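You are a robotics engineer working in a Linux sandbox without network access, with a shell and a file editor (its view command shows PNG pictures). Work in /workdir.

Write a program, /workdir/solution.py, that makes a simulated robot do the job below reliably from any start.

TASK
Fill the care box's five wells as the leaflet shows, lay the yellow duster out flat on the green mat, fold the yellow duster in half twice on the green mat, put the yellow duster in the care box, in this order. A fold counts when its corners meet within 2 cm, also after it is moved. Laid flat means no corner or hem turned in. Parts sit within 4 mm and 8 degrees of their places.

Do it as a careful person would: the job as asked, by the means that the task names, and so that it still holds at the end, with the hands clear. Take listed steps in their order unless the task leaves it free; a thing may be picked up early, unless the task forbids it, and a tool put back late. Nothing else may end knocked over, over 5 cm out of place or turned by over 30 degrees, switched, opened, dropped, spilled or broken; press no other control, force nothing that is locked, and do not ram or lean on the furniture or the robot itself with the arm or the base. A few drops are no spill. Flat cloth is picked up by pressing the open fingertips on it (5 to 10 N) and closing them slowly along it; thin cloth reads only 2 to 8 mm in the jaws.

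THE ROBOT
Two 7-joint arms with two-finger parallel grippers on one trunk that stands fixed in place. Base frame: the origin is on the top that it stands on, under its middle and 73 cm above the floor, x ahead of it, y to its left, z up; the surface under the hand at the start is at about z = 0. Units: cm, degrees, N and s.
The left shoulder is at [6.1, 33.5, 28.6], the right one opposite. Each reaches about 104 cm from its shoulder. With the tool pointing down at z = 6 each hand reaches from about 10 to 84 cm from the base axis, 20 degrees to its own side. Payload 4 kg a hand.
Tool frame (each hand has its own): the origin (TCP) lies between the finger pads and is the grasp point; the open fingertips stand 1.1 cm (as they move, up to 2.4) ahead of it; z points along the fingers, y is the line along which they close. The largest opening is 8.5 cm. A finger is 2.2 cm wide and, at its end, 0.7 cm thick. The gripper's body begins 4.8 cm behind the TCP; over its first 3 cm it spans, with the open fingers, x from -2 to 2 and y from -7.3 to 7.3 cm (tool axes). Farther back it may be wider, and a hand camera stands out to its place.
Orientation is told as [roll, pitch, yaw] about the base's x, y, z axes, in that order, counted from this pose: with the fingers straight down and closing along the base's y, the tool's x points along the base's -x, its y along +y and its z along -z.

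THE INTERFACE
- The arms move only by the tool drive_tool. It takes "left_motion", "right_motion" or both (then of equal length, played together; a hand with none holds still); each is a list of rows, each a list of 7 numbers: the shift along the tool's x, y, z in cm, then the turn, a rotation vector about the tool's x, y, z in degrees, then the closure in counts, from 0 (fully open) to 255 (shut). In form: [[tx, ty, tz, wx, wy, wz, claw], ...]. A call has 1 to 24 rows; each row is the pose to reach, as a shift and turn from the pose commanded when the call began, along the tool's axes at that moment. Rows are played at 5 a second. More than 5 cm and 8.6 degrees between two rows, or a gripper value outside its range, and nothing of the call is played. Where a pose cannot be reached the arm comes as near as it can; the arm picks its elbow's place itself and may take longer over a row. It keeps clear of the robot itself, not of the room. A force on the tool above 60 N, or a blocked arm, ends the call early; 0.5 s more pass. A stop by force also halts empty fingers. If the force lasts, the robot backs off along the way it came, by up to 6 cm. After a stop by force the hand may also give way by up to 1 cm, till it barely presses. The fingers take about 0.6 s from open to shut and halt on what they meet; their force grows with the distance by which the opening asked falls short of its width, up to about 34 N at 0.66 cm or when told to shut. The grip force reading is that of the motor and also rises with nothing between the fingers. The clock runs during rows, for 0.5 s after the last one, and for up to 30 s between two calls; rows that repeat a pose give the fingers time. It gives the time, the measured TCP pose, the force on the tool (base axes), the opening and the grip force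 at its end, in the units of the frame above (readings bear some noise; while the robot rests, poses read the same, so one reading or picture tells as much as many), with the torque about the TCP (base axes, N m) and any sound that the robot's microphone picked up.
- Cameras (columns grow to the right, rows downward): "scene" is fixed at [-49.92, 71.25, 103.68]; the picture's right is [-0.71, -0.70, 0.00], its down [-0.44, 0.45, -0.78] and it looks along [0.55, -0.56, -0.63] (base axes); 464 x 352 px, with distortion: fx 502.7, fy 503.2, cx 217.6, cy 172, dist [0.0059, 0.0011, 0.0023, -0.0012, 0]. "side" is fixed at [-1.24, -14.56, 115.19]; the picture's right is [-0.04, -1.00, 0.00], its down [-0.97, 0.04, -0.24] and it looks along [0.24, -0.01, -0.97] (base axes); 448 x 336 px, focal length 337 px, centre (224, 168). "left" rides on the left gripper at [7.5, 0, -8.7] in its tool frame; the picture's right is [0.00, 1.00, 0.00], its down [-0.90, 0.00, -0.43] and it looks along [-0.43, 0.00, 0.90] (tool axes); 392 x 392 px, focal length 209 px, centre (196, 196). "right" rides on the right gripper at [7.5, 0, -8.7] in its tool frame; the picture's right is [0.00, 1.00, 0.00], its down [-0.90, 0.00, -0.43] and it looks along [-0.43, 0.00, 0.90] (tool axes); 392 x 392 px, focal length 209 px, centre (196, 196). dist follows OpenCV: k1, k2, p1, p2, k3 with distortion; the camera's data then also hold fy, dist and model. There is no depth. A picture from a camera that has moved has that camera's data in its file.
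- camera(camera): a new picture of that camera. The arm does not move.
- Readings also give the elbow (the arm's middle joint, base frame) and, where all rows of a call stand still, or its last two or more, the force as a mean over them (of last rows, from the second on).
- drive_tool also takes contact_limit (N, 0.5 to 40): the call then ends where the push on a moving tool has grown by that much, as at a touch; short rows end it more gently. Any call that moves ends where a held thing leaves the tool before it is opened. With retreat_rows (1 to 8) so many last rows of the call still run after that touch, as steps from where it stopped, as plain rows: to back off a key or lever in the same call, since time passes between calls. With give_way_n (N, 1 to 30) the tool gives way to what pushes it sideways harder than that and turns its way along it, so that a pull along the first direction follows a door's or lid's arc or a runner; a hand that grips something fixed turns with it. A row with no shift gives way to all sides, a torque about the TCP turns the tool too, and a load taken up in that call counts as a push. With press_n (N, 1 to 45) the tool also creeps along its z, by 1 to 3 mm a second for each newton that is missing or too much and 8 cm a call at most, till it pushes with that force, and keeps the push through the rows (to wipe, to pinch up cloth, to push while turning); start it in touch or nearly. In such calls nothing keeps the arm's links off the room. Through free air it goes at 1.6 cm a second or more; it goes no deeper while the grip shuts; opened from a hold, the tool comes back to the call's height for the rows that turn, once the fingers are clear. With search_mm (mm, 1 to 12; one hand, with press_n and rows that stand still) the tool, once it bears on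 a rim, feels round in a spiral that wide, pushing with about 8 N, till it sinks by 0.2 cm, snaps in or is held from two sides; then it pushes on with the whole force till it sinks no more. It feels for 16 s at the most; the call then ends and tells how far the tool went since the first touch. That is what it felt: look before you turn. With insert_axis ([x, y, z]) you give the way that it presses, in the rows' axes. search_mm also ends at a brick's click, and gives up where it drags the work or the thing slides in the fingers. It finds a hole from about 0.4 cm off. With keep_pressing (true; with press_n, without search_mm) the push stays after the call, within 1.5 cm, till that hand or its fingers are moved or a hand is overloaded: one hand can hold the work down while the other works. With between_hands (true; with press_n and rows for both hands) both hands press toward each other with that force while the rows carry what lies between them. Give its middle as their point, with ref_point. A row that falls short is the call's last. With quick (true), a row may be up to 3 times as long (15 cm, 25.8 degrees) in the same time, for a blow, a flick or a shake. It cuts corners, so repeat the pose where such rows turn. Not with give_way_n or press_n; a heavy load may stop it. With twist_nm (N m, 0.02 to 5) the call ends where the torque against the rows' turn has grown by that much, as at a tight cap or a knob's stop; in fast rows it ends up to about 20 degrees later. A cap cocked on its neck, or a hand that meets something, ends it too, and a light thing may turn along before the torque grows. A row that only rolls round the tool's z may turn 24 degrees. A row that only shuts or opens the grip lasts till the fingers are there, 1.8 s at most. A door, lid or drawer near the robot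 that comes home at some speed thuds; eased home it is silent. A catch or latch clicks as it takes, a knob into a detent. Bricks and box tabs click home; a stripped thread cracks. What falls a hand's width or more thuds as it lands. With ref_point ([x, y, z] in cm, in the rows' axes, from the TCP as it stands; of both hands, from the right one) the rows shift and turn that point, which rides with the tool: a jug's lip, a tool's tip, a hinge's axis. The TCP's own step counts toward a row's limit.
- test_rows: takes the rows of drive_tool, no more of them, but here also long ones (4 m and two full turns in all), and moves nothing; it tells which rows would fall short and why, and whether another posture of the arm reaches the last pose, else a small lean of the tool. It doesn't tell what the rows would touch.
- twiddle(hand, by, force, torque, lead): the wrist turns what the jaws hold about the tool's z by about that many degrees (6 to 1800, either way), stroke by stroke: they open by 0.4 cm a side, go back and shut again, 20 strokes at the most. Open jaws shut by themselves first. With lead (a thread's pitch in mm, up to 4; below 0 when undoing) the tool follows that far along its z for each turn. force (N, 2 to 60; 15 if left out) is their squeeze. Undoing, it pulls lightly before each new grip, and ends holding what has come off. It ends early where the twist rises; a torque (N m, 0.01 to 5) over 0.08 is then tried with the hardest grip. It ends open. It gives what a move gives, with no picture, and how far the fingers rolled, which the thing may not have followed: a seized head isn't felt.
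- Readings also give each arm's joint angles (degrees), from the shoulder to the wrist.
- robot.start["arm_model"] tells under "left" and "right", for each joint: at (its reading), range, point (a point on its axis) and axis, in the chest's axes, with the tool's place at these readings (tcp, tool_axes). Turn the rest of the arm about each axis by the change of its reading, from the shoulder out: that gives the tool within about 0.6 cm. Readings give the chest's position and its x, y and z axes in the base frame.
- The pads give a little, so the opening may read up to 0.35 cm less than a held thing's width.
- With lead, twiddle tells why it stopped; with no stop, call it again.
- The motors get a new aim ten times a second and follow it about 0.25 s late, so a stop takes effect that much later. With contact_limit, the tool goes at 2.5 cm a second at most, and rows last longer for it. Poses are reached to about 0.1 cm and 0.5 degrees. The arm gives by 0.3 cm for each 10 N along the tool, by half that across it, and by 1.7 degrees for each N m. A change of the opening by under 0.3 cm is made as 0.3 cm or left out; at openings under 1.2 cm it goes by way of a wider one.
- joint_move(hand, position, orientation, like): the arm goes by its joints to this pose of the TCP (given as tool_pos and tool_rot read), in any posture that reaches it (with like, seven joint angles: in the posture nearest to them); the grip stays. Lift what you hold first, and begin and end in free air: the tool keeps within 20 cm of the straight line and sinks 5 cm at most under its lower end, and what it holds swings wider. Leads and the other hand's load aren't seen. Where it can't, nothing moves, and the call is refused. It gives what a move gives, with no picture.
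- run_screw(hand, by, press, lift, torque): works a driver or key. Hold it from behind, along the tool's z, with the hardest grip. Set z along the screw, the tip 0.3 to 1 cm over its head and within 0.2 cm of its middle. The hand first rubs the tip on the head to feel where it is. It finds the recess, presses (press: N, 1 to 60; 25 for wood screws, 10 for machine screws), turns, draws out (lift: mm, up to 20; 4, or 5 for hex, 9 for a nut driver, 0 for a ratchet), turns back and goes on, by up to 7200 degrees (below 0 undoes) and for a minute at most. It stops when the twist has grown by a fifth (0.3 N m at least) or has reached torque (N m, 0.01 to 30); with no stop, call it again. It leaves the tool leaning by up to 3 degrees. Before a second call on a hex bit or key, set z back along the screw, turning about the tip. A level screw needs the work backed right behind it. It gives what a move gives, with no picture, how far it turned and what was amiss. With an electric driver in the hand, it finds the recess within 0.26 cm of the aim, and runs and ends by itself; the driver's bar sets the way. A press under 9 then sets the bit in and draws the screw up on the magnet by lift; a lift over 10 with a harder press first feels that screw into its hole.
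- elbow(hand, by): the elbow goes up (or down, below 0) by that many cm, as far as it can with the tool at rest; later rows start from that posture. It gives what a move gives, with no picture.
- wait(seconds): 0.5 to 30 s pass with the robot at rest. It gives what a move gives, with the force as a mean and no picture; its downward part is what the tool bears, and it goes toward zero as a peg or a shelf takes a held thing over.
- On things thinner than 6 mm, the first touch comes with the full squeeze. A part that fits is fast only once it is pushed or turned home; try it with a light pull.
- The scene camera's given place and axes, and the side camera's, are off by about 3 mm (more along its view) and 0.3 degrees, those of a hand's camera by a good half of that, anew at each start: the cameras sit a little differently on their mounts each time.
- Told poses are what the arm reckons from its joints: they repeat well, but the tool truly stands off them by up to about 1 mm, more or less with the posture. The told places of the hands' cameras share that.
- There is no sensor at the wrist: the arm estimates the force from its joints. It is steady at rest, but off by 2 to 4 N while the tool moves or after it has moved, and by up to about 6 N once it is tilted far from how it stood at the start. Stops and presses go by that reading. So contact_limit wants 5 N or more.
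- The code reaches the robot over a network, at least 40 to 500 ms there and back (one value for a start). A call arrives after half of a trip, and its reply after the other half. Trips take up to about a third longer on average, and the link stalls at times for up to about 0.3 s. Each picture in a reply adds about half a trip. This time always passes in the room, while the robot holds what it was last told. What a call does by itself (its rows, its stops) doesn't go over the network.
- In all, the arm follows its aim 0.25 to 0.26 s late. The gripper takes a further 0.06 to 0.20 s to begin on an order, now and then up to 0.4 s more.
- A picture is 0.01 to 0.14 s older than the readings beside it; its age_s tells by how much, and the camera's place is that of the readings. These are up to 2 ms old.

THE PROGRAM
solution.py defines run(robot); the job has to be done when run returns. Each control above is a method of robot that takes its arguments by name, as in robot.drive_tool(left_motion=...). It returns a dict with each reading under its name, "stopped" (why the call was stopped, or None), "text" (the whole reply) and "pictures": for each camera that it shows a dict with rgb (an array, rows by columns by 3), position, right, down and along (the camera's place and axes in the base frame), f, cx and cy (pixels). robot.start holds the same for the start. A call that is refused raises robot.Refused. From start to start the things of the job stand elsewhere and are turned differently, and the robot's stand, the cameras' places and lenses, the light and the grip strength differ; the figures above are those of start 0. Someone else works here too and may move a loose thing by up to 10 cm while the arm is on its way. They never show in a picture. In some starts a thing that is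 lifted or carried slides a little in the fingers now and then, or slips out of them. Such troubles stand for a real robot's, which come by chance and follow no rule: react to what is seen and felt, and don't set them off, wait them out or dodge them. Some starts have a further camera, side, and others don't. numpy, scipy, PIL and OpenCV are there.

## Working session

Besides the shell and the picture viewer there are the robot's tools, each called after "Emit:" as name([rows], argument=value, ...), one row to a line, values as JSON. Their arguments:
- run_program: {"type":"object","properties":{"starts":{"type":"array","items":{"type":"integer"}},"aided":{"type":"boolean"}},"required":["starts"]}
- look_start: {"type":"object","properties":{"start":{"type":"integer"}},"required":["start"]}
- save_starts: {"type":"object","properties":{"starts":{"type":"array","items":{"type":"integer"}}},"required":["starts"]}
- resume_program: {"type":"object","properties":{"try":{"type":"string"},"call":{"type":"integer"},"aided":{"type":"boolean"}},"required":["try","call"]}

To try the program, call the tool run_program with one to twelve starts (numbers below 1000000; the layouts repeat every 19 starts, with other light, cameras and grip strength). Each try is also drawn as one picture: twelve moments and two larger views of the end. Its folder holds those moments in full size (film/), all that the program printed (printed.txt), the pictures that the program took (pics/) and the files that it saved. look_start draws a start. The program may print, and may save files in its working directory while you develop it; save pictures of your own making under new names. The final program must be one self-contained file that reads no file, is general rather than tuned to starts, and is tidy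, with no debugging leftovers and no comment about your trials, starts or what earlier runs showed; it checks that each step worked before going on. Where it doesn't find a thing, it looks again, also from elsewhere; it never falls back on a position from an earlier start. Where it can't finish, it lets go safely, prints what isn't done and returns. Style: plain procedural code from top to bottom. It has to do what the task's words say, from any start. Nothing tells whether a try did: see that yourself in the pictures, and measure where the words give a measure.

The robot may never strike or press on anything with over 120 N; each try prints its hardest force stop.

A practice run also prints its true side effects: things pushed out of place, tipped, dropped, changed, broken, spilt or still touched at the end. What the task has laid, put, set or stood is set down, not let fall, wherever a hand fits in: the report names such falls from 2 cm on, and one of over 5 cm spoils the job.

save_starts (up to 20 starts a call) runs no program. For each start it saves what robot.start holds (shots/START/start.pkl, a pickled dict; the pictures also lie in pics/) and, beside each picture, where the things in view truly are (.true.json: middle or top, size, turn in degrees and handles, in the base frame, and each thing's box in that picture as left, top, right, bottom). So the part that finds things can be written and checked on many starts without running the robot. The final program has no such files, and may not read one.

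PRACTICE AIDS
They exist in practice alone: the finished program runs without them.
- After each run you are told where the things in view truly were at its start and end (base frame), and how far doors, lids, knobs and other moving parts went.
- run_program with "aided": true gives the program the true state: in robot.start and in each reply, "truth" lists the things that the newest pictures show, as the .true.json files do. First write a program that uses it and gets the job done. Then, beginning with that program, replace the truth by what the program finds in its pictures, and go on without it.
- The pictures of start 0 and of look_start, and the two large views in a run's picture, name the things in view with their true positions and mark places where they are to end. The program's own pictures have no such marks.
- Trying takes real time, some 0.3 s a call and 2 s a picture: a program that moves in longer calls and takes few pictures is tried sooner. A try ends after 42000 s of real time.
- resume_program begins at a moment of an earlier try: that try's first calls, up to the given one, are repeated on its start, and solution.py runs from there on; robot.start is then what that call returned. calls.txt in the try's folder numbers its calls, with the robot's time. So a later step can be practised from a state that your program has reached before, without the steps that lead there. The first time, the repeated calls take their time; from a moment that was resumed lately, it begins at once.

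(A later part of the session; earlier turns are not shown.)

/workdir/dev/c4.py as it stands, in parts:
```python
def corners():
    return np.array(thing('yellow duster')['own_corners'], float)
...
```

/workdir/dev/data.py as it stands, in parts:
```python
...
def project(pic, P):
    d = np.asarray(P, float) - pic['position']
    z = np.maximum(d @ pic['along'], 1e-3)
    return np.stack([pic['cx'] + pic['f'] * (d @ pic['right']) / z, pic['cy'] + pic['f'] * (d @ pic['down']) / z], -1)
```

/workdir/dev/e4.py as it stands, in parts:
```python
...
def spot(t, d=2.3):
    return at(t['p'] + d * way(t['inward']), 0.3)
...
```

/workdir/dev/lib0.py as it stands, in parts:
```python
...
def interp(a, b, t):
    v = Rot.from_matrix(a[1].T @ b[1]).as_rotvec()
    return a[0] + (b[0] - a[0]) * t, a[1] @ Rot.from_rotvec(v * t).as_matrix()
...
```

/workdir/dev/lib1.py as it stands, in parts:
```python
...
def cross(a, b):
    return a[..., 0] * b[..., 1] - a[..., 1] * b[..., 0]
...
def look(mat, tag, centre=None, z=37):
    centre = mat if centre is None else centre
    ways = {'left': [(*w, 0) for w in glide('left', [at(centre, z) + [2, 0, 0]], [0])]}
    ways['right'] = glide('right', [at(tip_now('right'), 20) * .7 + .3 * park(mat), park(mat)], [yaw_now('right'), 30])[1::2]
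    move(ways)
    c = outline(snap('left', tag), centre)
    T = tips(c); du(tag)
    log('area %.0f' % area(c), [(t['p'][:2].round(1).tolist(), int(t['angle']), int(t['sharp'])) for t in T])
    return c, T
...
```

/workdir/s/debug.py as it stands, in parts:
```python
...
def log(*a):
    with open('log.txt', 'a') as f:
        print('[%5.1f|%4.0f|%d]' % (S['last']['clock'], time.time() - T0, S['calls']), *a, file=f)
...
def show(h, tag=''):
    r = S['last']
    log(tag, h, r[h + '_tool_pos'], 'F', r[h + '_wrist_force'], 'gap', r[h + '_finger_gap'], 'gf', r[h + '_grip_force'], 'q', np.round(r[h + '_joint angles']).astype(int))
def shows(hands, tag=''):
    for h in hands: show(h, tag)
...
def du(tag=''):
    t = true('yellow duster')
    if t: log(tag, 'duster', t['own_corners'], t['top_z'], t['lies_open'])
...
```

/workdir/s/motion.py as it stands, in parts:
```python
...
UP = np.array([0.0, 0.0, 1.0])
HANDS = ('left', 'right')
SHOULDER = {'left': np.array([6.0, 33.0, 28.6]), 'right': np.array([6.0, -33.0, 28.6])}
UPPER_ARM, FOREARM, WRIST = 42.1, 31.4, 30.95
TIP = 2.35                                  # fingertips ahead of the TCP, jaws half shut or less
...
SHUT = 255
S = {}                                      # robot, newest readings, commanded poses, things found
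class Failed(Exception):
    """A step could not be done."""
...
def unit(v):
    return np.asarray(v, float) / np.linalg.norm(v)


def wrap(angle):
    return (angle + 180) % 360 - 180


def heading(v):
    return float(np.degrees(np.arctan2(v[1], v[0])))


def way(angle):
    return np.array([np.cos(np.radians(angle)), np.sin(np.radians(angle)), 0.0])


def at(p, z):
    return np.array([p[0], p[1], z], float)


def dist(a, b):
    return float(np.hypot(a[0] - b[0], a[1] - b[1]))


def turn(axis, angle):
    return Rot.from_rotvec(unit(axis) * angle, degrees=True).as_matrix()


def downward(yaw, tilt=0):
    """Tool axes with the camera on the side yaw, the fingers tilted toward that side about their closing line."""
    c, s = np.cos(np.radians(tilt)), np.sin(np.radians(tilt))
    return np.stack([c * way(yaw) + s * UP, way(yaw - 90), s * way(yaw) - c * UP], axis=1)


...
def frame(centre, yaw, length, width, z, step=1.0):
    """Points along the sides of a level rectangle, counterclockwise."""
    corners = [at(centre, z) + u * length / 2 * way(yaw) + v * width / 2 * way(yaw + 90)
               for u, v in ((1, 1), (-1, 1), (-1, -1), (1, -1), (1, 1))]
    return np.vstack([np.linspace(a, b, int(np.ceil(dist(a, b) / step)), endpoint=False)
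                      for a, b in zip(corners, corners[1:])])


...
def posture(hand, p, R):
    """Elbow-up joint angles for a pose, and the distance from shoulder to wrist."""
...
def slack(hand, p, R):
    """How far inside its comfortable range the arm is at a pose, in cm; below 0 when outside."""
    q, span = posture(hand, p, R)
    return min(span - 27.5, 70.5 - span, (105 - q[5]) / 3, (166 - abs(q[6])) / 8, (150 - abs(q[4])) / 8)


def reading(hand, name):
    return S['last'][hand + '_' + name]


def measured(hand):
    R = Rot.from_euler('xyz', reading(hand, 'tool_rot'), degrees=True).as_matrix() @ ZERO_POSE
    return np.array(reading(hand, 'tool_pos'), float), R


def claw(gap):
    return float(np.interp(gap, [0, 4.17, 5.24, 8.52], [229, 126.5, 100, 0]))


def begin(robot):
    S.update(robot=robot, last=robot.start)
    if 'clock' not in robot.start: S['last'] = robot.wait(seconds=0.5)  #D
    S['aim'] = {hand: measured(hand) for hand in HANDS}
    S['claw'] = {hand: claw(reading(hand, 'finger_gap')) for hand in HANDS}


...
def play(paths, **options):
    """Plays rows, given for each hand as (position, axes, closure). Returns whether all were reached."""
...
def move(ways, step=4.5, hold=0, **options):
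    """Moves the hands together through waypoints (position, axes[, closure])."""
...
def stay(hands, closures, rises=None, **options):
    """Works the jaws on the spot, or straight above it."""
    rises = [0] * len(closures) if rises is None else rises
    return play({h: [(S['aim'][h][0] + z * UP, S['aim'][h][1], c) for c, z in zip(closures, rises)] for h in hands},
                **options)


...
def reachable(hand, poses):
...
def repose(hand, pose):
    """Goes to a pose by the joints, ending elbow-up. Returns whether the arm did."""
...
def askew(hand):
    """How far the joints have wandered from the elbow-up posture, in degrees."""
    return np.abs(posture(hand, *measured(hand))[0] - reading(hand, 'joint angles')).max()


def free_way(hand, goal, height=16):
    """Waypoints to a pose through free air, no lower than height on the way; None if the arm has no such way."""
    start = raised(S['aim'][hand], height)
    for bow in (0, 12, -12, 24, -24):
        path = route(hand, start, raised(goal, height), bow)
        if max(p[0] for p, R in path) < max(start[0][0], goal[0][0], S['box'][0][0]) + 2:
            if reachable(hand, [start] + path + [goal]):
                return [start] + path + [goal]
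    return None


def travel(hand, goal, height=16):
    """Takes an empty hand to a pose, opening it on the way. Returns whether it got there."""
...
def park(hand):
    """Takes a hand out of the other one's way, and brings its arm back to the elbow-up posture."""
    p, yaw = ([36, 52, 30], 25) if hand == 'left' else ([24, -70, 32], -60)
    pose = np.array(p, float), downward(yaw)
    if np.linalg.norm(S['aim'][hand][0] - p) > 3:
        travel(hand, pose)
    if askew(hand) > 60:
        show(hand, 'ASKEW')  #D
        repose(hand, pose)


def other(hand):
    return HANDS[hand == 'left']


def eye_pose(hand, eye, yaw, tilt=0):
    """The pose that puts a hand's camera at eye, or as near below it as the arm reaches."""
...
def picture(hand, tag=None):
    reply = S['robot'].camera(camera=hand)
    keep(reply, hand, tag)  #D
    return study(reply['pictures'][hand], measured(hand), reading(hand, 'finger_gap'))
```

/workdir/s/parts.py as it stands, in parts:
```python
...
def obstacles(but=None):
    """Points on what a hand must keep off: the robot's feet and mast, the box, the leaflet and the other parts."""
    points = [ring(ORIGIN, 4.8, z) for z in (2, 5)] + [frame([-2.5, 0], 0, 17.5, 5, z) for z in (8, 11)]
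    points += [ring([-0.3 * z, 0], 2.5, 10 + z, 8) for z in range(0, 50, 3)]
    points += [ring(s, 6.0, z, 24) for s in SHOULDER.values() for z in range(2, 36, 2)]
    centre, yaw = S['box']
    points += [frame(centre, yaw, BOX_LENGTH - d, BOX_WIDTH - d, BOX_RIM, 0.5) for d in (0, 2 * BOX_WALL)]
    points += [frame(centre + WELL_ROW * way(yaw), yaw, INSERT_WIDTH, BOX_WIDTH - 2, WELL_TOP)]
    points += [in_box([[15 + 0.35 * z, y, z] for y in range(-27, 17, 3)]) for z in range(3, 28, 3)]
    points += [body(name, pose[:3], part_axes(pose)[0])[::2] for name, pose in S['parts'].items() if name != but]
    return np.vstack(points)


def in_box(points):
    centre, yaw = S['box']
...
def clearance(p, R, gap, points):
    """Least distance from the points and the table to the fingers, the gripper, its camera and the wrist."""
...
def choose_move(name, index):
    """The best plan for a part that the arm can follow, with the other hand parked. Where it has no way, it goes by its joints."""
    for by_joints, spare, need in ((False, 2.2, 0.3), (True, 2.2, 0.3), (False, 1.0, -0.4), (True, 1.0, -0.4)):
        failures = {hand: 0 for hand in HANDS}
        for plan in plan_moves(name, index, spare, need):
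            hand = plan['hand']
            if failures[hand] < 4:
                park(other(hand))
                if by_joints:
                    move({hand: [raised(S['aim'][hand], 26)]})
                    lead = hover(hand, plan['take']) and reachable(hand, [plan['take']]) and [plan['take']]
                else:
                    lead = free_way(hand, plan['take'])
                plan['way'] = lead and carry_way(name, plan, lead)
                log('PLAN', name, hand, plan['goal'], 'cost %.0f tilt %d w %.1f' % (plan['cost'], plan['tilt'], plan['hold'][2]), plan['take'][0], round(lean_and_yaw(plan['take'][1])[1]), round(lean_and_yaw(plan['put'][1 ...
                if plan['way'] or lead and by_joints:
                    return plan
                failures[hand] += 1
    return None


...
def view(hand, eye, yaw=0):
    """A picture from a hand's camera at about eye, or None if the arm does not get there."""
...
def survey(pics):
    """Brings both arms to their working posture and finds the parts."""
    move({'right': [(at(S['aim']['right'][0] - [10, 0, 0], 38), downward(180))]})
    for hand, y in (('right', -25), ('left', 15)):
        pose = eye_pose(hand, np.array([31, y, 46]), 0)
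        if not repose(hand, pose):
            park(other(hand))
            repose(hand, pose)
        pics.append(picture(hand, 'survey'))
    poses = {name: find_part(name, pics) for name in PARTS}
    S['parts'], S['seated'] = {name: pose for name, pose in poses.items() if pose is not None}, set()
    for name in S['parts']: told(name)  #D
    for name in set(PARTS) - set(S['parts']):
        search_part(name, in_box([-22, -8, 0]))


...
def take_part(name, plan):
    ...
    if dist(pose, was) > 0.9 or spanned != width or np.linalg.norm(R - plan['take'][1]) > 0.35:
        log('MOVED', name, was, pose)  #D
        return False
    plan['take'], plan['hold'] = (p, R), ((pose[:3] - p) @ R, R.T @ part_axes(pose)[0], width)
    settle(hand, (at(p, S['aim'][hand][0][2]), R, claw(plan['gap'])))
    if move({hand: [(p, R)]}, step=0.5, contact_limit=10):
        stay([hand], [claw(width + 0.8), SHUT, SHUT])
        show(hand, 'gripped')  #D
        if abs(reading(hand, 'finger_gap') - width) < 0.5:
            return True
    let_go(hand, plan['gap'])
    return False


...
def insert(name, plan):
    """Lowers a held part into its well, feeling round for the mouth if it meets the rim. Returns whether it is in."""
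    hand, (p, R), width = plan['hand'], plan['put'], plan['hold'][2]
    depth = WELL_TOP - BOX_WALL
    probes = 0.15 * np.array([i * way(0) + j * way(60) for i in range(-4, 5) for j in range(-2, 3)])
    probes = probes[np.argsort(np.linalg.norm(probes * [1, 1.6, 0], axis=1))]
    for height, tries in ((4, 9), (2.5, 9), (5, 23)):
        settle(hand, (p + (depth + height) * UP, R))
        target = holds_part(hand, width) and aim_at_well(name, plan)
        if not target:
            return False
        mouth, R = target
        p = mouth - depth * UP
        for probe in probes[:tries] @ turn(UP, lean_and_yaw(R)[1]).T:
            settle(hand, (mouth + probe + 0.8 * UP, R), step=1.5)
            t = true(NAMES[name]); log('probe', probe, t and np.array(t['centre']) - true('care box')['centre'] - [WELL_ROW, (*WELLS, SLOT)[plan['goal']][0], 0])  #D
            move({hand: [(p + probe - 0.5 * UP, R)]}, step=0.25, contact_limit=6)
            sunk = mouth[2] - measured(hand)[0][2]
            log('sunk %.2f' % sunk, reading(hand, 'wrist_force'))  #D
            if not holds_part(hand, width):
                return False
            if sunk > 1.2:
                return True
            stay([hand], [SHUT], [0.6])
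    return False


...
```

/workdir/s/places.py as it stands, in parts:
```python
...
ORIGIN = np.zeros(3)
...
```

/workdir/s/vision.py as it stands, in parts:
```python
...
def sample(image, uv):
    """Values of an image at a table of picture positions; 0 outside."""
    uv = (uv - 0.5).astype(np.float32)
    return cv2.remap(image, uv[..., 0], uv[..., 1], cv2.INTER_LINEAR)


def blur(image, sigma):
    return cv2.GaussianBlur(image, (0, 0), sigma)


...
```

View /workdir/v/a.png

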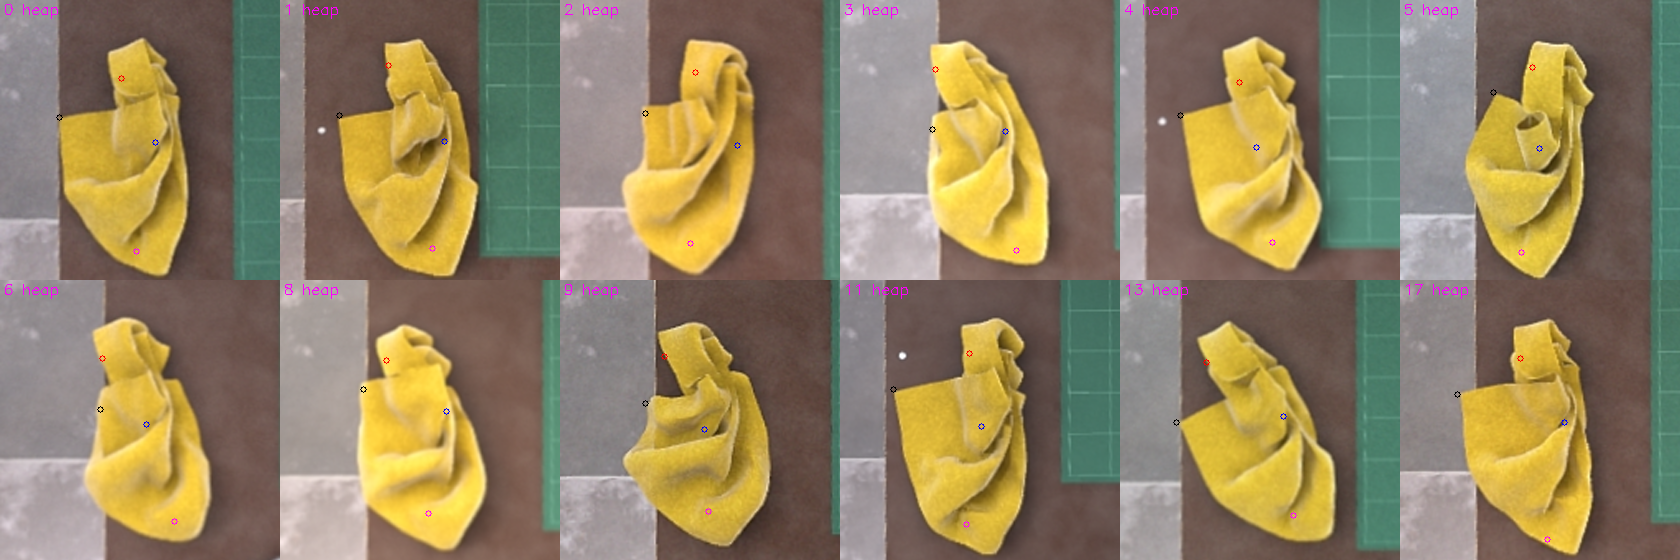

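```bash
cd /workdir; cat > s/cloth.py <<'E'
# ---------------------------------------------------------------- seeing the duster

SIDE = 31.2                                 # of the duster
CELL, PACE = 0.2, 0.25                      # grain of a top view; step along an outline


def on_mat(x, y, z=0):
    return S['mat'][0] + turn(UP, S['mat'][1]) @ [x, y, z]


def yellow(rgb):
    r, g, b = np.moveaxis(blur(rgb, 0.8), -1, 0)
    excess = (r + g) / 2 - b
    purity = excess / (r + 10)
    core = (purity > 0.45) & (g > 0.65 * r) & (g < 1.05 * r) & (excess > 40)
    if core.sum() < 50:
        return core
    return (r > 0.97 * g) & (g > 0.65 * r) & ((excess > 0.5 * np.median(excess[core])) | (purity > 0.42) & (excess > 25))


def trace(pic, centre, z=0.4):
    """The duster in a picture: its outline counterclockwise, how creased it looks along that, and whether all is in view."""
    steps = np.arange(-44, 44, CELL)
    places = np.stack(np.meshgrid(centre[0] + steps, centre[1] + steps, [z], indexing='ij'), axis=-1)[:, :, 0]
    uv = project(pic, places)
    rgb, shown = sample(pic['rgb'].astype(np.float32), uv), sample(pic['open'], uv) > 0.9
    mask = cv2.morphologyEx((yellow(rgb) & shown).astype(np.uint8), cv2.MORPH_CLOSE, np.ones((3, 3)))
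    loop = max(cv2.findContours(mask, cv2.RETR_EXTERNAL, cv2.CHAIN_APPROX_NONE)[0], key=cv2.contourArea, default=None)
    if loop is None or cv2.contourArea(loop) * CELL ** 2 < 60:
        return None
    inner = cv2.erode(cv2.drawContours(np.zeros_like(mask), [loop], 0, 1, -1), np.ones((5, 5))).astype(np.float32)

    def local_mean(image, cm):
        return blur(image * inner, cm / CELL) / (blur(inner, cm / CELL) + 1e-6)

    tone = np.log(rgb + 25)
    creases = local_mean(sum(np.abs(local_mean(t, 0.3) - local_mean(t, 1.2)) for t in (tone[..., 1], tone[..., 2])), 2)
    cells = tuple(loop[::-1, 0, ::-1].T)
    line = ndimage.gaussian_filter1d(np.column_stack([places[cells], creases[cells]]), 1.5, axis=0, mode='wrap')
    line = line if area(line) > 0 else line[::-1]
    run = np.cumsum(np.linalg.norm((line - np.roll(line, 1, 0))[:, :2], axis=1))
    line = np.stack([np.interp(np.arange(0, run[-1], PACE), run, column, period=run[-1]) for column in line.T], axis=1)
    return dict(outline=line[:, :3] * [1, 1, 0], creases=line[:, 3], whole=cv2.erode(shown * np.uint8(1), np.ones((5, 5)))[cells].all())


def area(outline):
    return float(np.sum(outline[:, 0] * np.roll(outline[:, 1], -1) - outline[:, 1] * np.roll(outline[:, 0], -1)) / 2)


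def bends(outline, near, far):
    """At each point of an outline: the inner angle between the stretches near to far cm either way, and its middle heading."""
    back, on = (np.roll(outline, s * int(far / PACE), 0) - np.roll(outline, s * int(near / PACE), 0) for s in (1, -1))
    angle = np.degrees(np.arctan2(np.cross(on, back)[:, 2], (on * back).sum(axis=1))) % 360
    return angle, np.degrees(np.arctan2(on[:, 1], on[:, 0])) + angle / 2


def tips(outline):
    angle = bends(outline, 0, 2)[0]
    return np.flatnonzero((angle == ndimage.minimum_filter1d(angle, 21, mode='wrap')) & (angle < 145))


def rectangle(outline):
    """The least rectangle round an outline: its middle, its yaw, its depth along that and its width."""
    yaw = (cv2.minAreaRect(outline[:, :2].astype(np.float32))[2] + 45) % 90 - 45
    local = outline @ turn(UP, yaw)
    return turn(UP, yaw) @ (local.max(axis=0) + local.min(axis=0)) / 2, yaw, *np.ptp(local, axis=0)[:2]


def corner_cuts(outline):
    """How far the outline stays from each corner of its rectangle: far left, near left, near right, far right."""
    return np.linalg.norm(frame(*rectangle(outline), 0, 99)[:, None] - outline, axis=2).min(axis=1)


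def stand_by():
    """Takes the right hand off the mat."""
    travel('right', leaning('right', at([24, S['mat'][0][1] - 36], 24), 0))


def look_at_duster(centre, height=52, tag='look'):
    """The whole duster from above. Looks from other places till it is in view."""
    stand_by()
    elsewhere = [on_mat(-4, 26), on_mat(0, 0), on_mat(-14, -14), on_mat(10, 24), on_mat(-16, 40)]
    for attempt in range(7):
        pose = eye_pose('left', at(centre, height), 0, 8)
        shape = pose and travel('left', pose) and trace(picture('left', tag), centre)
        if shape and (shape['whole'] or attempt > 2):
            du(tag); log('area %.0f' % area(shape['outline']), 'rect', *rectangle(shape['outline']), corner_cuts(shape['outline']))  #D
            for hand in HANDS:
                straighten(hand)
            return shape
        log('LOOK AGAIN', centre, bool(pose), bool(shape))  #D
        centre = rectangle(shape['outline'])[0] if shape else elsewhere[attempt % len(elsewhere)]
    raise Failed('the duster is nowhere to be seen')


# ---------------------------------------------------------------- holding cloth

def at_tips(tip, R):
    """The pose in which the lowest edge of the fingertips is at the height of tip."""
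    return tip - TIP * R[:, 2] + 1.1 * abs(R[2, 0]) * UP, R


def leaning(hand, tip, yaw, away=ORIGIN):
    """A pose for the fingertips, the wrist leaning by the vector away (degrees) and along the arm as its reach needs."""
    base = Rot.from_rotvec(np.cross(UP, away), degrees=True).as_matrix() @ downward(yaw)
    side, best = np.cross(tip - SHOULDER[hand], UP), (-np.inf, None)
    for angle in sorted(range(-44, 70, 2), key=abs):
        pose = at_tips(tip, turn(side, angle) @ base)
        best = max(best, (slack(hand, *pose), pose), key=lambda b: b[0])
        if best[0] > 1:
            break
    return best[1]


def limbs(hand, p, R):
    """Balls (x, y, z, radius) that cover a hand, its camera and its forearm."""
    local = np.array([[0, 1.6, 0, 1.6], [0, -1.6, 0, 1.6], [0, 3.5, -5.5, 2.8], [0, -3.5, -5.5, 2.8], [7.5, 0, -10.5, 3.4],
                      *([0, 0, -z, 4.4] for z in (10, 15, 20, 25, WRIST))])
    q = np.radians(posture(hand, p, R)[0])
    wrist = p - WRIST * R[:, 2]
    elbow = SHOULDER[hand] + UPPER_ARM * (np.sin(q[1]) * way(heading(wrist - SHOULDER[hand])) + np.cos(q[1]) * UP)
    return np.vstack([np.column_stack([p + local[:, :3] @ R.T, local[:, 3]]), np.linspace([*wrist, 4.6], [*elbow, 5], 6)[1:]])


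def hold_poses(hand, grip, keys):
    """A hand's poses for keys (middle, spin, widening) of a pair of hands; grip is its (offset from their middle, yaw)."""
    offset, yaw = grip
    span, poses = 2 * np.linalg.norm(offset), []
    for middle, spin, more in keys:
        out = turn(UP, spin) @ offset * 2 / max(span, 1)
        away = out * np.clip(1.5 * (25 - span - more), 0, 20)
        poses.append(leaning(hand, middle + out * (span + more) / 2, yaw + spin, away))
    return poses


def pinch_choices(hand, spot, middle, keys, points):
    """The ways for a hand to pinch at a spot (place, closing line, strictness) and to follow keys, as (cost, pose, yaw, balls)."""
    place, closing, strictness = spot
    choices = []
    for yaw in closing + 90 + np.arange(0, 360, 15):
        cost = strictness * abs(wrap(2 * (yaw - closing - 90))) / 2
        later = hold_poses(hand, (at(place - middle, 0), yaw), keys) if cost < 100 else None
        if later is None or any(slack(hand, *pose) < 0 or clearance(*pose, 4, points) < 0.5 for pose in later):
            continue
        rolls = [posture(hand, *pose)[0][6] for pose in later]
        for tilt in (0, 8, -8, 16, -16, 24, -24, 32, -32, 40):
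            p, R = at_tips(place, downward(yaw, tilt))
            roll = np.array([posture(hand, p, R)[0][6]] + rolls)
            if (min(slack(hand, p + z * UP, R) for z in (0, 7)) >= 0 and np.abs(np.diff(roll)).max() < 170
                    and clearance(p, R, 5, points) > 0.5):
                strain = abs(tilt) + 0.04 * np.abs(roll).max() + 0.5 * max(0, np.abs(roll).max() - 130)
                choices.append((cost + strain, (p, R), yaw, [limbs(hand, *pose) for pose in [(p, R)] + later]))
    return sorted(choices, key=lambda choice: choice[0])[:70]


def plan_pinch(spots, keys=()):
    """The cheapest (cost, poses, grips) for one hand or both to pinch at spots and to follow keys clear of each other."""
    middle, points = np.mean([spot[0] for spot in spots.values()], axis=0), obstacles()
    choices = [pinch_choices(hand, spot, middle, keys, points) for hand, spot in spots.items()]
    if not all(choices):
        return np.inf, None, None
    costs = np.array([choice[0] for choice in choices[0]])
    if len(choices) == 2:
        a, b = (np.array([choice[3] for choice in c]) for c in choices)
        room = np.array([(np.linalg.norm(balls[:, :, None, :3] - b[:, :, None, :, :3], axis=-1)
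                          - balls[:, :, None, 3] - b[:, :, None, :, 3]).min(axis=(1, 2, 3)) for balls in a])
        costs = costs[:, None] + [choice[0] for choice in choices[1]] + np.where(room < 2, np.inf, 8 * np.maximum(0, 5 - room))
    best = {hand: c[k] for hand, c, k in zip(spots, choices, np.unravel_index(np.argmin(costs), costs.shape))}
    return (costs.min(), {hand: choice[1] for hand, choice in best.items()},
            {hand: (at(spots[hand][0] - middle, 0), choice[2]) for hand, choice in best.items()})


def reach_down(poses, gap):
    """Sets the fingertips of the hands just above the cloth. Returns whether they got there."""
    for hand, (p, R) in poses.items():
        if not travel(hand, (p + 7 * UP, R), 16 if hand == 'right' else 12):
            return False
    return move({hand: [(p + 0.3 * UP, R, claw(gap))] for hand, (p, R) in poses.items()}, step=2.5)


def holds_cloth(hand):
    return reading(hand, 'finger_gap') > 0.1


def pinch(hands, gap, force, shift=ORIGIN):
    """Presses the open fingertips on the cloth and shuts them along it. Returns whether all hands hold some."""
    for wait in (3, 0, 0):
        shares = [0] * wait + list(np.linspace(0, 1, 7)[1:]) + [1]
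        closures = [claw(gap * (1 - f)) for f in shares[:-2]] + [SHUT] * 2
        if play({hand: [(S['aim'][hand][0] + f * gap * shift, S['aim'][hand][1], c) for f, c in zip(shares, closures)]
                 for hand in hands}, press_n=force):
            break
        gap = max(reading(hand, 'finger_gap') for hand in hands)
    pinched = [reading(hand, 'finger_gap') for hand in hands]  #D
    play({hand: [(measured(hand)[0] + z * UP, S['aim'][hand][1], SHUT) for z in (0.2, 0.2, 0.7, 1.4, 2.2)] for hand in hands})
    log('pinched', pinched, [reading(hand, 'finger_gap') for hand in hands])  #D
    return all(holds_cloth(hand) for hand in hands)


def release(hands, gap=4.5):
    stay(hands, [claw(gap)] * 7, [0, 0, 0, 1, 3, 6, 10])


def take_cloth(poses, gap=4.2, force=6):
    """Pinches the cloth in each hand, trying a second time with a hand that comes up empty. Returns whether all hold."""
    for more in (0, 0.8):
        if not reach_down(poses, gap + more) if more == 0 else not move(
                {hand: [(p + 0.3 * UP, R, claw(gap + more))] for hand, (p, R) in empty.items()}, step=0.7):
            break
        empty = poses if more == 0 else empty
        if pinch(list(empty), gap + more, force + 5 * more):
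            return True
        empty = {hand: pose for hand, pose in poses.items() if not holds_cloth(hand)}
    release(list(poses))
    return False


def swing(grips, keys, step=4.5, **options):
    """Takes the hands that hold the cloth through keys (middle, spin, widening). Returns whether they got through."""
    fine = [keys[0]]
    for a, b in zip(keys, keys[1:]):
        count = int(np.ceil(max(np.linalg.norm(b[0] - a[0]) / 9, abs(b[1] - a[1]) / 20, abs(b[2] - a[2]) / 6, 0.1)))
        fine += [[u + (v - u) * (k + 1) / count for u, v in zip(a, b)] for k in range(count)]
    return move({hand: hold_poses(hand, grip, fine) for hand, grip in grips.items()}, step=step, **options)


def lift_way(start, top, spin):
    """Keys from the table up to top, turning by spin on the way."""
    return [(at(start, 8), 0, 0), (at(0.7 * start + 0.3 * top, 0.75 * top[2]), 0.3 * spin, 0),
            (at(0.3 * start + 0.7 * top, top[2] + 1), 0.7 * spin, 0), (top, spin, 0)]


def lay_way(end, toward, length, run):
    """Places through which the top of a hanging cloth goes, so that its lower hem trails and it comes to lie straight."""
    return [at(end - s * way(toward), z) for s, z in
            ((run, length + 2.8), (run - 6.5, length + 0.3), (run - 13, length - 2.6), (2.5, 2.5), (0, 1.2))]


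def lay(grips, places, spin, more=0):
    """Draws the hanging cloth down onto the table, also if a hand loses it on the way."""
    keys = [(place, spin, more) for place in places]
    if not swing(grips, keys[1:], step=3.5):
        swing(grips, keys[-2:], step=3.5)


# ---------------------------------------------------------------- spreading the duster

def drag_out(shape, index):
    """Hangs the duster from a tip and trails it across the mat, so that a corner comes last. Returns whether it did."""
    inward = bends(shape['outline'], 0.75, 5)[1][index]
    place = at(shape['outline'][index] + 2.6 * way(inward), 0.3)
    places = [on_mat(2, y, z) for y, z in ((33, 45), (25, 41), (14, 32), (-11, 3), (-14, 1.2))]
    cost, poses, grips = plan_pinch({'left': (place, inward + 90, 0.3)}, [(places[0], 0, 0), (places[-1], 0, 0)])
    log('DRAG', place, 'cost %.0f' % cost, grips and round(wrap(grips['left'][1])))  #D
    if cost == np.inf or not take_cloth(poses):
        return False
    swing(grips, lift_way(place, places[0], 0), hold=1)
    du('hang')  #D
    lay(grips, places, 0)
    release(['left'])
    S['held'] = [places[-1]]
    return True


def hem_pairs(shape, back):
    """Stretches of the outline that may be a hem, from a tip that trailed farthest toward back; the likeliest first."""
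    outline, count = shape['outline'], len(shape['outline'])
    depth, ends, angle = outline @ way(back), tips(outline), bends(outline, 0.75, 5)[0]
    pairs = []
    for a in ends[depth[ends] > depth[ends].max() - 5]:
        for sense in (1, -1):
            options = []
            for steps in range(int(14 / PACE), min(int(38 / PACE), count // 2)):
                run = (a + sense * np.arange(steps + 1)) % count
                b, chord = run[-1], outline[run[-1]] - outline[a]
                span = np.linalg.norm(chord)
                if 15 < span < 33.5 and (b in ends or steps % 6 == 0):
                    bulge = sense * np.cross(outline[run] - outline[a], chord / span)[:, 2]
                    crumpled = max([0] + [7 - dist(outline[b], place) for place in S['held']])
                    cost = (3 * bulge.max() - 5 * bulge.min() + max(0, 30 - span) + 3 * crumpled + 100 * shape['creases'][b]
                            + 5 * (b not in ends) + depth.max() - depth[a] + 0.08 * abs(angle[a] - 90))
                    options.append((cost, *(a, b)[::sense]))
            pairs += sorted(options)[:1]
    return sorted(pairs)


def clean_hem(outline, a, b):
    """Whether the outline from a to b is a whole hem with square corners."""
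    count, chord = len(outline), outline[b] - outline[a]
    run = outline[(a + np.arange((b - a) % count)) % count]
    sides = [outline[(k + s * 32) % count] - outline[(k + s * 4) % count] for k, s in ((a, -1), (b, 1))]
    return (np.linalg.norm(chord) > 29 and np.abs(np.cross(run - outline[a], unit(chord))).max() < 2.2
            and all(abs(wrap(heading(side) - heading(chord) - 90)) < 20 for side in sides))


def turn_over(shape, a, b):
    """Lifts the duster by a stretch of its outline, draws that taut and lays the rest out behind it. Returns whether it did."""
    outline, count = shape['outline'], len(shape['outline'])
    spare = int(np.clip(dist(outline[a], outline[b]) - 24, 0, 8) / 2 / PACE)
    angle, inward = bends(outline, 0.75, 4)
    spots = [(at(outline[k] + 2.5 * way(inward[k]), 0.3), inward[k] + 90 * (angle[k] < 130), 0.2)
             for k in ((a + spare) % count, (b - spare) % count)]
    middle, span = (spots[0][0] + spots[1][0]) / 2, dist(spots[0][0], spots[1][0])
    end = at([max(on_mat(-15, 0)[0], 24), on_mat(0, span / 2 - 11)[1]], 0)
    places = lay_way(end, 180, 30, on_mat(26, 0)[0] - end[0])
    plans = []
    for left, right in (spots, spots[::-1]):
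        spin = wrap(90 - heading(left[0] - right[0]))
        if abs(spin) < 115:
            cost, poses, grips = plan_pinch({'left': left, 'right': right}, [(places[0], spin, 0), (places[-1], spin, 0)])
            plans.append((cost + 0.1 * abs(spin), poses, grips, spin))
    cost, poses, grips, spin = min(plans, key=lambda plan: plan[0])
    log('TURN', spots[0][0], spots[1][0], 'span %.1f spin %.0f cost %.0f' % (span, spin, cost), grips and [(round(wrap(g[1])), round(np.degrees(np.arcsin(poses[h][1][2, 0])))) for h, g in grips.items()])  #D
    if cost == np.inf or not take_cloth(poses):
        return False
    swing(grips, lift_way(middle, places[0], spin), hold=1)
    more = draw_taut(grips, places[0], spin, span)
    if S.get('shake'): shake(grips)  #D
    du('hang')  #D
    lay(grips, [place + more / 2 * way(90) for place in places], spin, more)
    release(HANDS)
    S['held'] = [measured(hand)[0] for hand in HANDS]
    return True


def shake(grips):  #D
    stay(list(grips), [SHUT] * 8, [5, 5, -3, -3, 5, 5, 0, 0], quick=True)  #D


def draw_taut(grips, top, spin, span):
    """Moves the left hand away from the right one till the cloth between them pulls. Returns by how much."""
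    most = 41 - span
    before = measured('left')
    f0 = [reading(h, 'wrist_force') for h in HANDS]  #D
    swing({'left': grips['left']}, [(top, spin, 0), (top + most / 2 * way(90), spin, most)], step=S.get('pace', 0.5), contact_limit=5)
    (p, R), after = before, measured('left')
    more = (after[0] + TIP * after[1][:, 2] - p - TIP * R[:, 2])[1]
    log('taut %.1f -> %.1f' % (span, span + more), [(np.subtract(reading(h, 'wrist_force'), f), reading(h, 'finger_gap')) for h, f in zip(HANDS, f0)])  #D
    return more - 0.8


def lay_flat(shape, a, b, variant=0):
    """Lifts the duster by the corners of its far hem and lays it in the middle of the mat. Returns whether it did."""
    right, left = shape['outline'][[a, b]]
    along, spin = unit(left - right), wrap(90 - heading(left - right))
    out = np.cross(along, UP)
    gap, back, side, closing = ((3.0, 2.0, 1.6, 0), (4.2, 2.7, 1.6, 0), (3.6, 1.5, 2.5, 90), (4.2, 2.5, 1.6, 0))[variant]
    spots = {hand: (at(corner - back * out - s * side * along, 0.3), heading(out) + closing, 3)
             for hand, corner, s in (('left', left, 1), ('right', right, -1))}
    places = lay_way(on_mat(12, -1), 0, 27.5, min(35, on_mat(-3, 0)[0]))
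    if variant == 3:
        end = at([max(on_mat(-13, 0)[0], 24), on_mat(0, 1)[1]], 0)
        places = lay_way(end, 180, 27.5, on_mat(25, 0)[0] - end[0])
    cost, poses, grips = plan_pinch(spots, [(places[0], spin, 0), (places[-1], spin, 0)])
    log('FLAT', variant, 'spin %.0f cost %.0f' % (spin, cost), grips and [(round(wrap(g[1])), round(np.degrees(np.arcsin(poses[h][1][2, 0])))) for h, g in grips.items()])  #D
    if cost == np.inf or not take_cloth(poses, gap, 7):
        return False
    swing(grips, lift_way((spots['left'][0] + spots['right'][0]) / 2, places[0], spin), hold=1)
    if variant in (1, 2):
        places[-1][2] = 0.7
    lay(grips, places, spin, 0.2)
    du('laid')  #D
    if variant in (1, 2):
        outs = {'left': way(closing), 'right': way(-closing)}
        gaps = [0, 0] + list(np.linspace(0, gap + 1.5, 7)[1:])
        play({h: [(S['aim'][h][0] + outs[h] * g / 2, S['aim'][h][1], claw(g) if g else SHUT) for g in gaps] for h in HANDS}, press_n=5)
        shows(HANDS, 'ironed'); du('ironed')
        stay(HANDS, [claw(gap + 1.5)] * 3, [1, 4, 9])
    else:
        release(HANDS)
    S['held'] = []
    return True


def wipe(strokes, force=5):
    """strokes: hand -> (start, shift); the other hand holds the cloth down meanwhile."""
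    cost, poses, grips = plan_pinch({h: (at(start, 0.5), heading(shift), 0.1) for h, (start, shift) in strokes.items()})
    log('WIPE', strokes, 'cost %.0f' % cost)  #D
    if cost == np.inf or not reach_down(poses, 0):
        return False
    for hand, (start, shift) in strokes.items():
        if np.linalg.norm(shift) > 0.1:
            stay([other(hand)], [SHUT] * 4, press_n=12, keep_pressing=True)
            p, R = S['aim'][hand]
            play({hand: [(p + f * shift, R, SHUT) for f in [0] * 3 + list(np.linspace(0, 1, int(np.linalg.norm(shift) / 0.8) + 2)[1:])]}, press_n=force)
            shows(HANDS, 'wiped'); du('wiped')
    stay(HANDS, [SHUT] * 3, [1, 4, 9])
    return True


E
python3 - <<'E'
s=open('/workdir/s/motion.py').read()
s=s.replace("""        if max(p[0] for p, R in path) < max(start[0][0], goal[0][0], S['box'][0][0]) + 2:
            if reachable(hand, [start] + path + [goal]):
                return [start] + path + [goal]
""","""        if all(clearance(*pose, 8.5, leaflet()) > 0.5 for pose in path) and reachable(hand, [start] + path + [goal]):
            return [start] + path + [goal]
""")
s=s.replace("""    if askew(hand) > 60:
        show(hand, 'ASKEW')  #D
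        repose(hand, pose)
""","""    straighten(hand)
""")
s=s.replace("""def free_way(""","""def straighten(hand):
    \"\"\"Brings an arm whose hand is in free air back to the elbow-up posture, if it has wandered far from it.\"\"\"
    if askew(hand) > 60:
        show(hand, 'ASKEW')  #D
        repose(hand, S['aim'][hand])


def free_way(""")
s=s.replace('''"""Takes a hand out of the other one's way, and brings its arm back to the elbow-up posture."""''','''"""Takes a hand out of the other one's way."""''')
s=s.replace("S.update(robot=robot, last=robot.start)","S.update(robot=robot, last=robot.start, parts={}, seated=set(), held=[])")
open('/workdir/s/motion.py','w').write(s)
s=open('/workdir/s/parts.py').read()
s=s.replace("""    points += [in_box([[15 + 0.35 * z, y, z] for y in range(-27, 17, 3)]) for z in range(3, 28, 3)]
""","").replace("""    return np.vstack(points)


def in_box""","""    return np.vstack(points + [leaflet()])


def leaflet():
    return in_box([[15 + 0.35 * z, y, z] for y in range(-26, 17, 3) for z in range(3, 28, 3)])


def in_box""")
s=s.replace("S['parts'], S['seated'] = {name: pose for name, pose in poses.items() if pose is not None}, set()","S['parts'] = {name: pose for name, pose in poses.items() if pose is not None}")
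open('/workdir/s/parts.py','w').write(s)
E
cat dev/mock2.py | head -120; cat dev/data.py
```

```text
"""kinematic stand-in with crude rendering of box and parts"""
import sys, os, pickle, json, time, numpy as np, cv2
G={'__name__':'sol'}; exec(compile(open('/workdir/solution.py').read(),'/workdir/solution.py','exec'),G); globals().update({k:v for k,v in G.items() if not k.startswith('__')})
class Refused(Exception): pass
COL=dict(white=(225,220,210),gold=(200,160,50),amber=(150,75,25),black=(45,45,48),sage=(125,165,150),blue=(90,115,170))
class Mock:
    Refused=Refused
    def __init__(s,n,slip):
        s.start=pickle.load(open(f'/workdir/shots/{n%19}/start.pkl','rb')); s.rng=np.random.default_rng(n); s.slip=slip
        T={}
        for c in s.start['pictures']:
            for t in json.load(open(f'/workdir/shots/{n%19}/pics/000_{c}.true.json'))['things']: T[t['name']+str('top' in t)]=t
        s.mat=np.array(T['green matTrue']['top']); s.box=at(T['care boxFalse']['centre'],0)
        s.parts={k:[np.array(T[v+'False']['centre']),turn(UP,T[v+'False']['yaw']+90)] for k,v in NAMES.items()}
        s.pose={h:(np.array(s.start[h+'_tool_pos']),Rot.from_euler('xyz',s.start[h+'_tool_rot'],degrees=True).as_matrix()@ZERO_POSE) for h in HANDS}
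        s.t=0; s.gap={h:8.5 for h in HANDS}; s.held=None; s.skin={k:skin(k,0.07) for k in PARTS}
        s.col={k:np.array([COL.get(m) or np.array((200,160,115))*(.45+.8*(hash(tuple((p*5).astype(int)))%97/97)) for p,m in zip(v[0],v[2])]).clip(0,255) for k,v in s.skin.items()}
    def truth(s):
        return [dict(name=NAMES[k],centre=m.round(2),yaw=round(heading(A[:,0])),tilt=round(np.degrees(np.arccos(np.clip(A[2,2],-1,1))))) for k,(m,A) in s.parts.items()]+[dict(name='care box',centre=s.box)]
    def reply(s,stop=None,text=''):
        r=dict(s.start,clock=s.t,pictures={},stopped=stop,text=text,truth=s.truth())
        for h,(p,R) in s.pose.items():
            r[h+'_tool_pos']=p.round(2).tolist(); r[h+'_tool_rot']=Rot.from_matrix(R@ZERO_POSE).as_euler('xyz',degrees=True).tolist(); r[h+'_finger_gap']=s.gap[h]; r[h+'_joint angles']=posture(h,p,R)[0]
        return r
    def floor(s,m,A,k):
        foot=m-A[:,2]*np.sign(A[2,2])*PARTS[k]['size'][2]/2; l=foot-s.box
        if abs(l[0]+10.1)<4 and abs(l[1])<12.5: return .8 if min(np.hypot(l[0]-WELL_ROW,l[1]-w[0]) for w in (*WELLS,SLOT))<.11 else 3.0
        return .2 if np.abs(m-s.mat)[:2].max()<21 else .8 if abs(l[0])<14 and abs(l[1])<12.5 else 0
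    def drive_tool(s,left_motion=None,right_motion=None,**kw):
        stop=None
        for h,m in(('left',left_motion),('right',right_motion)):
            if m is None: continue
            m=np.array(m); assert 1<=len(m)<=24 and m[:,6].min()>=0 and m[:,6].max()<=255
            p,R=s.pose[h]; prev=np.zeros(7)
            for row in m:
                assert np.linalg.norm(row[:3]-prev[:3])<=5,(h,row,prev)
                assert np.degrees((Rot.from_rotvec(prev[3:6],degrees=True).inv()*Rot.from_rotvec(row[3:6],degrees=True)).magnitude())<=8.6,(h,row,prev)
                prev=row; s.t+=.2
                RR=R@Rot.from_rotvec(row[3:6],degrees=True).as_matrix(); pp=p+R@row[:3]
                if not 25<posture(h,pp,RR)[1]<73: print('reach',h,pp.round(1),'t',s.t)
                s.pose[h]=(pp,RR); s.gap[h]=float(np.interp(row[6],[0,100,126.5,229],[8.52,5.24,4.17,0]))
                if row[6]>250 and s.held is None:
                    for k,(c,A) in s.parts.items():
                        o=(c-pp)@RR
                        if np.linalg.norm(o)<3.6 and abs(o[1])<1: s.held=(h,k,o*[1,0,1],RR.T@A,np.abs(RR[:,1]@A).argmax()); s.t0=s.t; s.drop=s.slip>0 and s.rng.random()<.5
                if s.held and s.held[0]==h:
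                    _,k,o,rel,ax=s.held; c,A=s.parts[k]=[pp+RR@o,RR@rel]; under=s.floor(c,A,k)+half_height(k,A[None])[0]-c[2]
                    if row[6]<220: s.held=None; c[2]+=under; under<-1 and print('FALL',k,under); continue
                    s.gap[h]=PARTS[k]['size'][ax]
                    if under>.1 and 'contact_limit' in kw: stop='touch'; break
                    if under>.3: print('RAM',k,under)
                    if s.drop and s.t>s.t0+2.2:
                        s.slip-=1; s.held=None; s.gap[h]=0; stop='left the tool'
                        A=part_axes(np.array([0,0,0,s.rng.uniform(0,360),s.rng.choice([90,90,90,90,180]),s.rng.choice([0,90])]))[0]
                        c=c+s.rng.normal(0,1.5,3); c[2]=s.floor(c,A,k)+half_height(k,A[None])[0]; s.parts[k]=[c,A]; print('slip',k,c.round(1),A[:,2].round(1)); break
        s.t+=.9
        return s.reply(stop)
    def joint_move(s,hand,position,orientation,like=None):
        s.pose[hand]=(np.array(position),Rot.from_euler('xyz',orientation,degrees=True).as_matrix()@ZERO_POSE); s.t+=8
        return s.reply()
    def test_rows(s,**kw):
        assert all(len(v)<=24 for v in kw.values()); return dict(text='')
    def wait(s,seconds): s.t+=seconds; return s.reply()
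    def camera(s,camera):
        s.t+=.3; p,R=s.pose[camera]
        pic=dict(position=p+R@EYE,right=R[:,1],down=R@[-.903,0,-.429],along=R@[-.429,0,.903],f=209.4,cx=196.,cy=196.)
        im=np.zeros((392,392,3),np.uint8); im[:]=(110,85,80)
        def draw(P,col):
            P=P[(P-pic['position'])@pic['along']>2]
            if len(P)>2: cv2.fillConvexPoly(im,cv2.convexHull(((project(pic,P)-.5)*16).astype(np.int32)),col,cv2.LINE_8,4)
        draw(frame(s.mat,0,42,42,.2),(70,125,100))
        draw(np.vstack([frame(s.box,0,28,25,z) for z in (0,3.6)]),(225,190,145))
        draw(frame(s.box+[WELL_ROW,0,0],0,6.2,23.4,3),(100,75,70))
        for a,r in WELLS: draw(ring(s.box+[WELL_ROW,a,0],r,3,40),(50,38,30))
        draw(frame(s.box+[WELL_ROW,SLOT[0],0],0,*SLOT[1:],3),(50,38,30))
        for y,c in ((-18,(70,150,120)),(-20.5,(60,90,160))): draw(s.box+[20,y,14]+ring(ORIGIN,1.2,0)[:,[2,0,1]],c)
        if hasattr(s,'cloth'): draw(s.cloth,(215,175,40))
        P=np.vstack([m+s.skin[k][0]@A.T for k,(m,A) in s.parts.items()]); C=np.vstack([s.col[k] for k in s.parts])
        ok=~((np.abs(P-s.box-[WELL_ROW,0,0])<[3,12,3]).all(1)); P,C=P[ok],C[ok]
        d=(P-pic['position'])@pic['along']; o=np.argsort(-d); o=o[d[o]>2]; uv=np.floor(project(pic,P[o])).astype(int); ok=((uv>=0)&(uv<391)).all(1); o=o[ok]; uv=uv[ok]
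        front=np.vstack([s.skin[k][1]@A.T for k,(m,A) in s.parts.items()])[~((np.abs(np.vstack([m+s.skin[k][0]@A.T for k,(m,A) in s.parts.items()])-s.box-[WELL_ROW,0,0])<[3,12,3]).all(1))]
        f=(front[o]*(pic['position']-P[o])).sum(1)>0; o=o[f]; uv=uv[f]
        lay=np.zeros_like(im); lay[uv[:,1],uv[:,0]]=C[o]; full=cv2.morphologyEx(lay,cv2.MORPH_CLOSE,np.ones((3,3))); lay=np.where(lay.any(2,keepdims=True),lay,full)
        pic['rgb']=cv2.GaussianBlur(np.where(lay.any(2,keepdims=True),lay,im),(0,0),.6)
        return dict(pictures={camera:pic},truth=s.truth(),stopped=None)
if __name__=='__main__':
    n=int(sys.argv[1]); d=f'/tmp/mock/start{n}'; os.system(f'rm -rf {d}; mkdir -p {d}'); os.chdir(d)
    r=Mock(n,int(sys.argv[2])); t0=time.time(); run(r); print(n,'done',round(r.t),'cpu',round(time.time()-t0),{k:(m-r.box).round(1).tolist() for k,(m,A) in r.parts.items()})
import glob,pickle,sys,json,numpy as np,cv2
sys.path.insert(0,'/workdir/dev')
from mont import mont
NAMES = {'jar': 'beeswax jar', 'bottle': 'oak oil bottle', 'green pot': 'green touch-up pot', 'blue pot': 'blue touch-up pot', 'cork': 'cork block'}
def load(g):
    for f in sorted(f for x in g.split('+') for f in glob.glob(x)):
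        D=pickle.load(open(f,'rb'))
        T={t['name']+(' top' if 'top' in t else ''):t for t in D['truth'] or []}
        yield f,D['pic'],T,D['read']
def project(pic, P):
    d = np.asarray(P, float) - pic['position']
    z = np.maximum(d @ pic['along'], 1e-3)
    return np.stack([pic['cx'] + pic['f'] * (d @ pic['right']) / z, pic['cy'] + pic['f'] * (d @ pic['down']) / z], -1)
```

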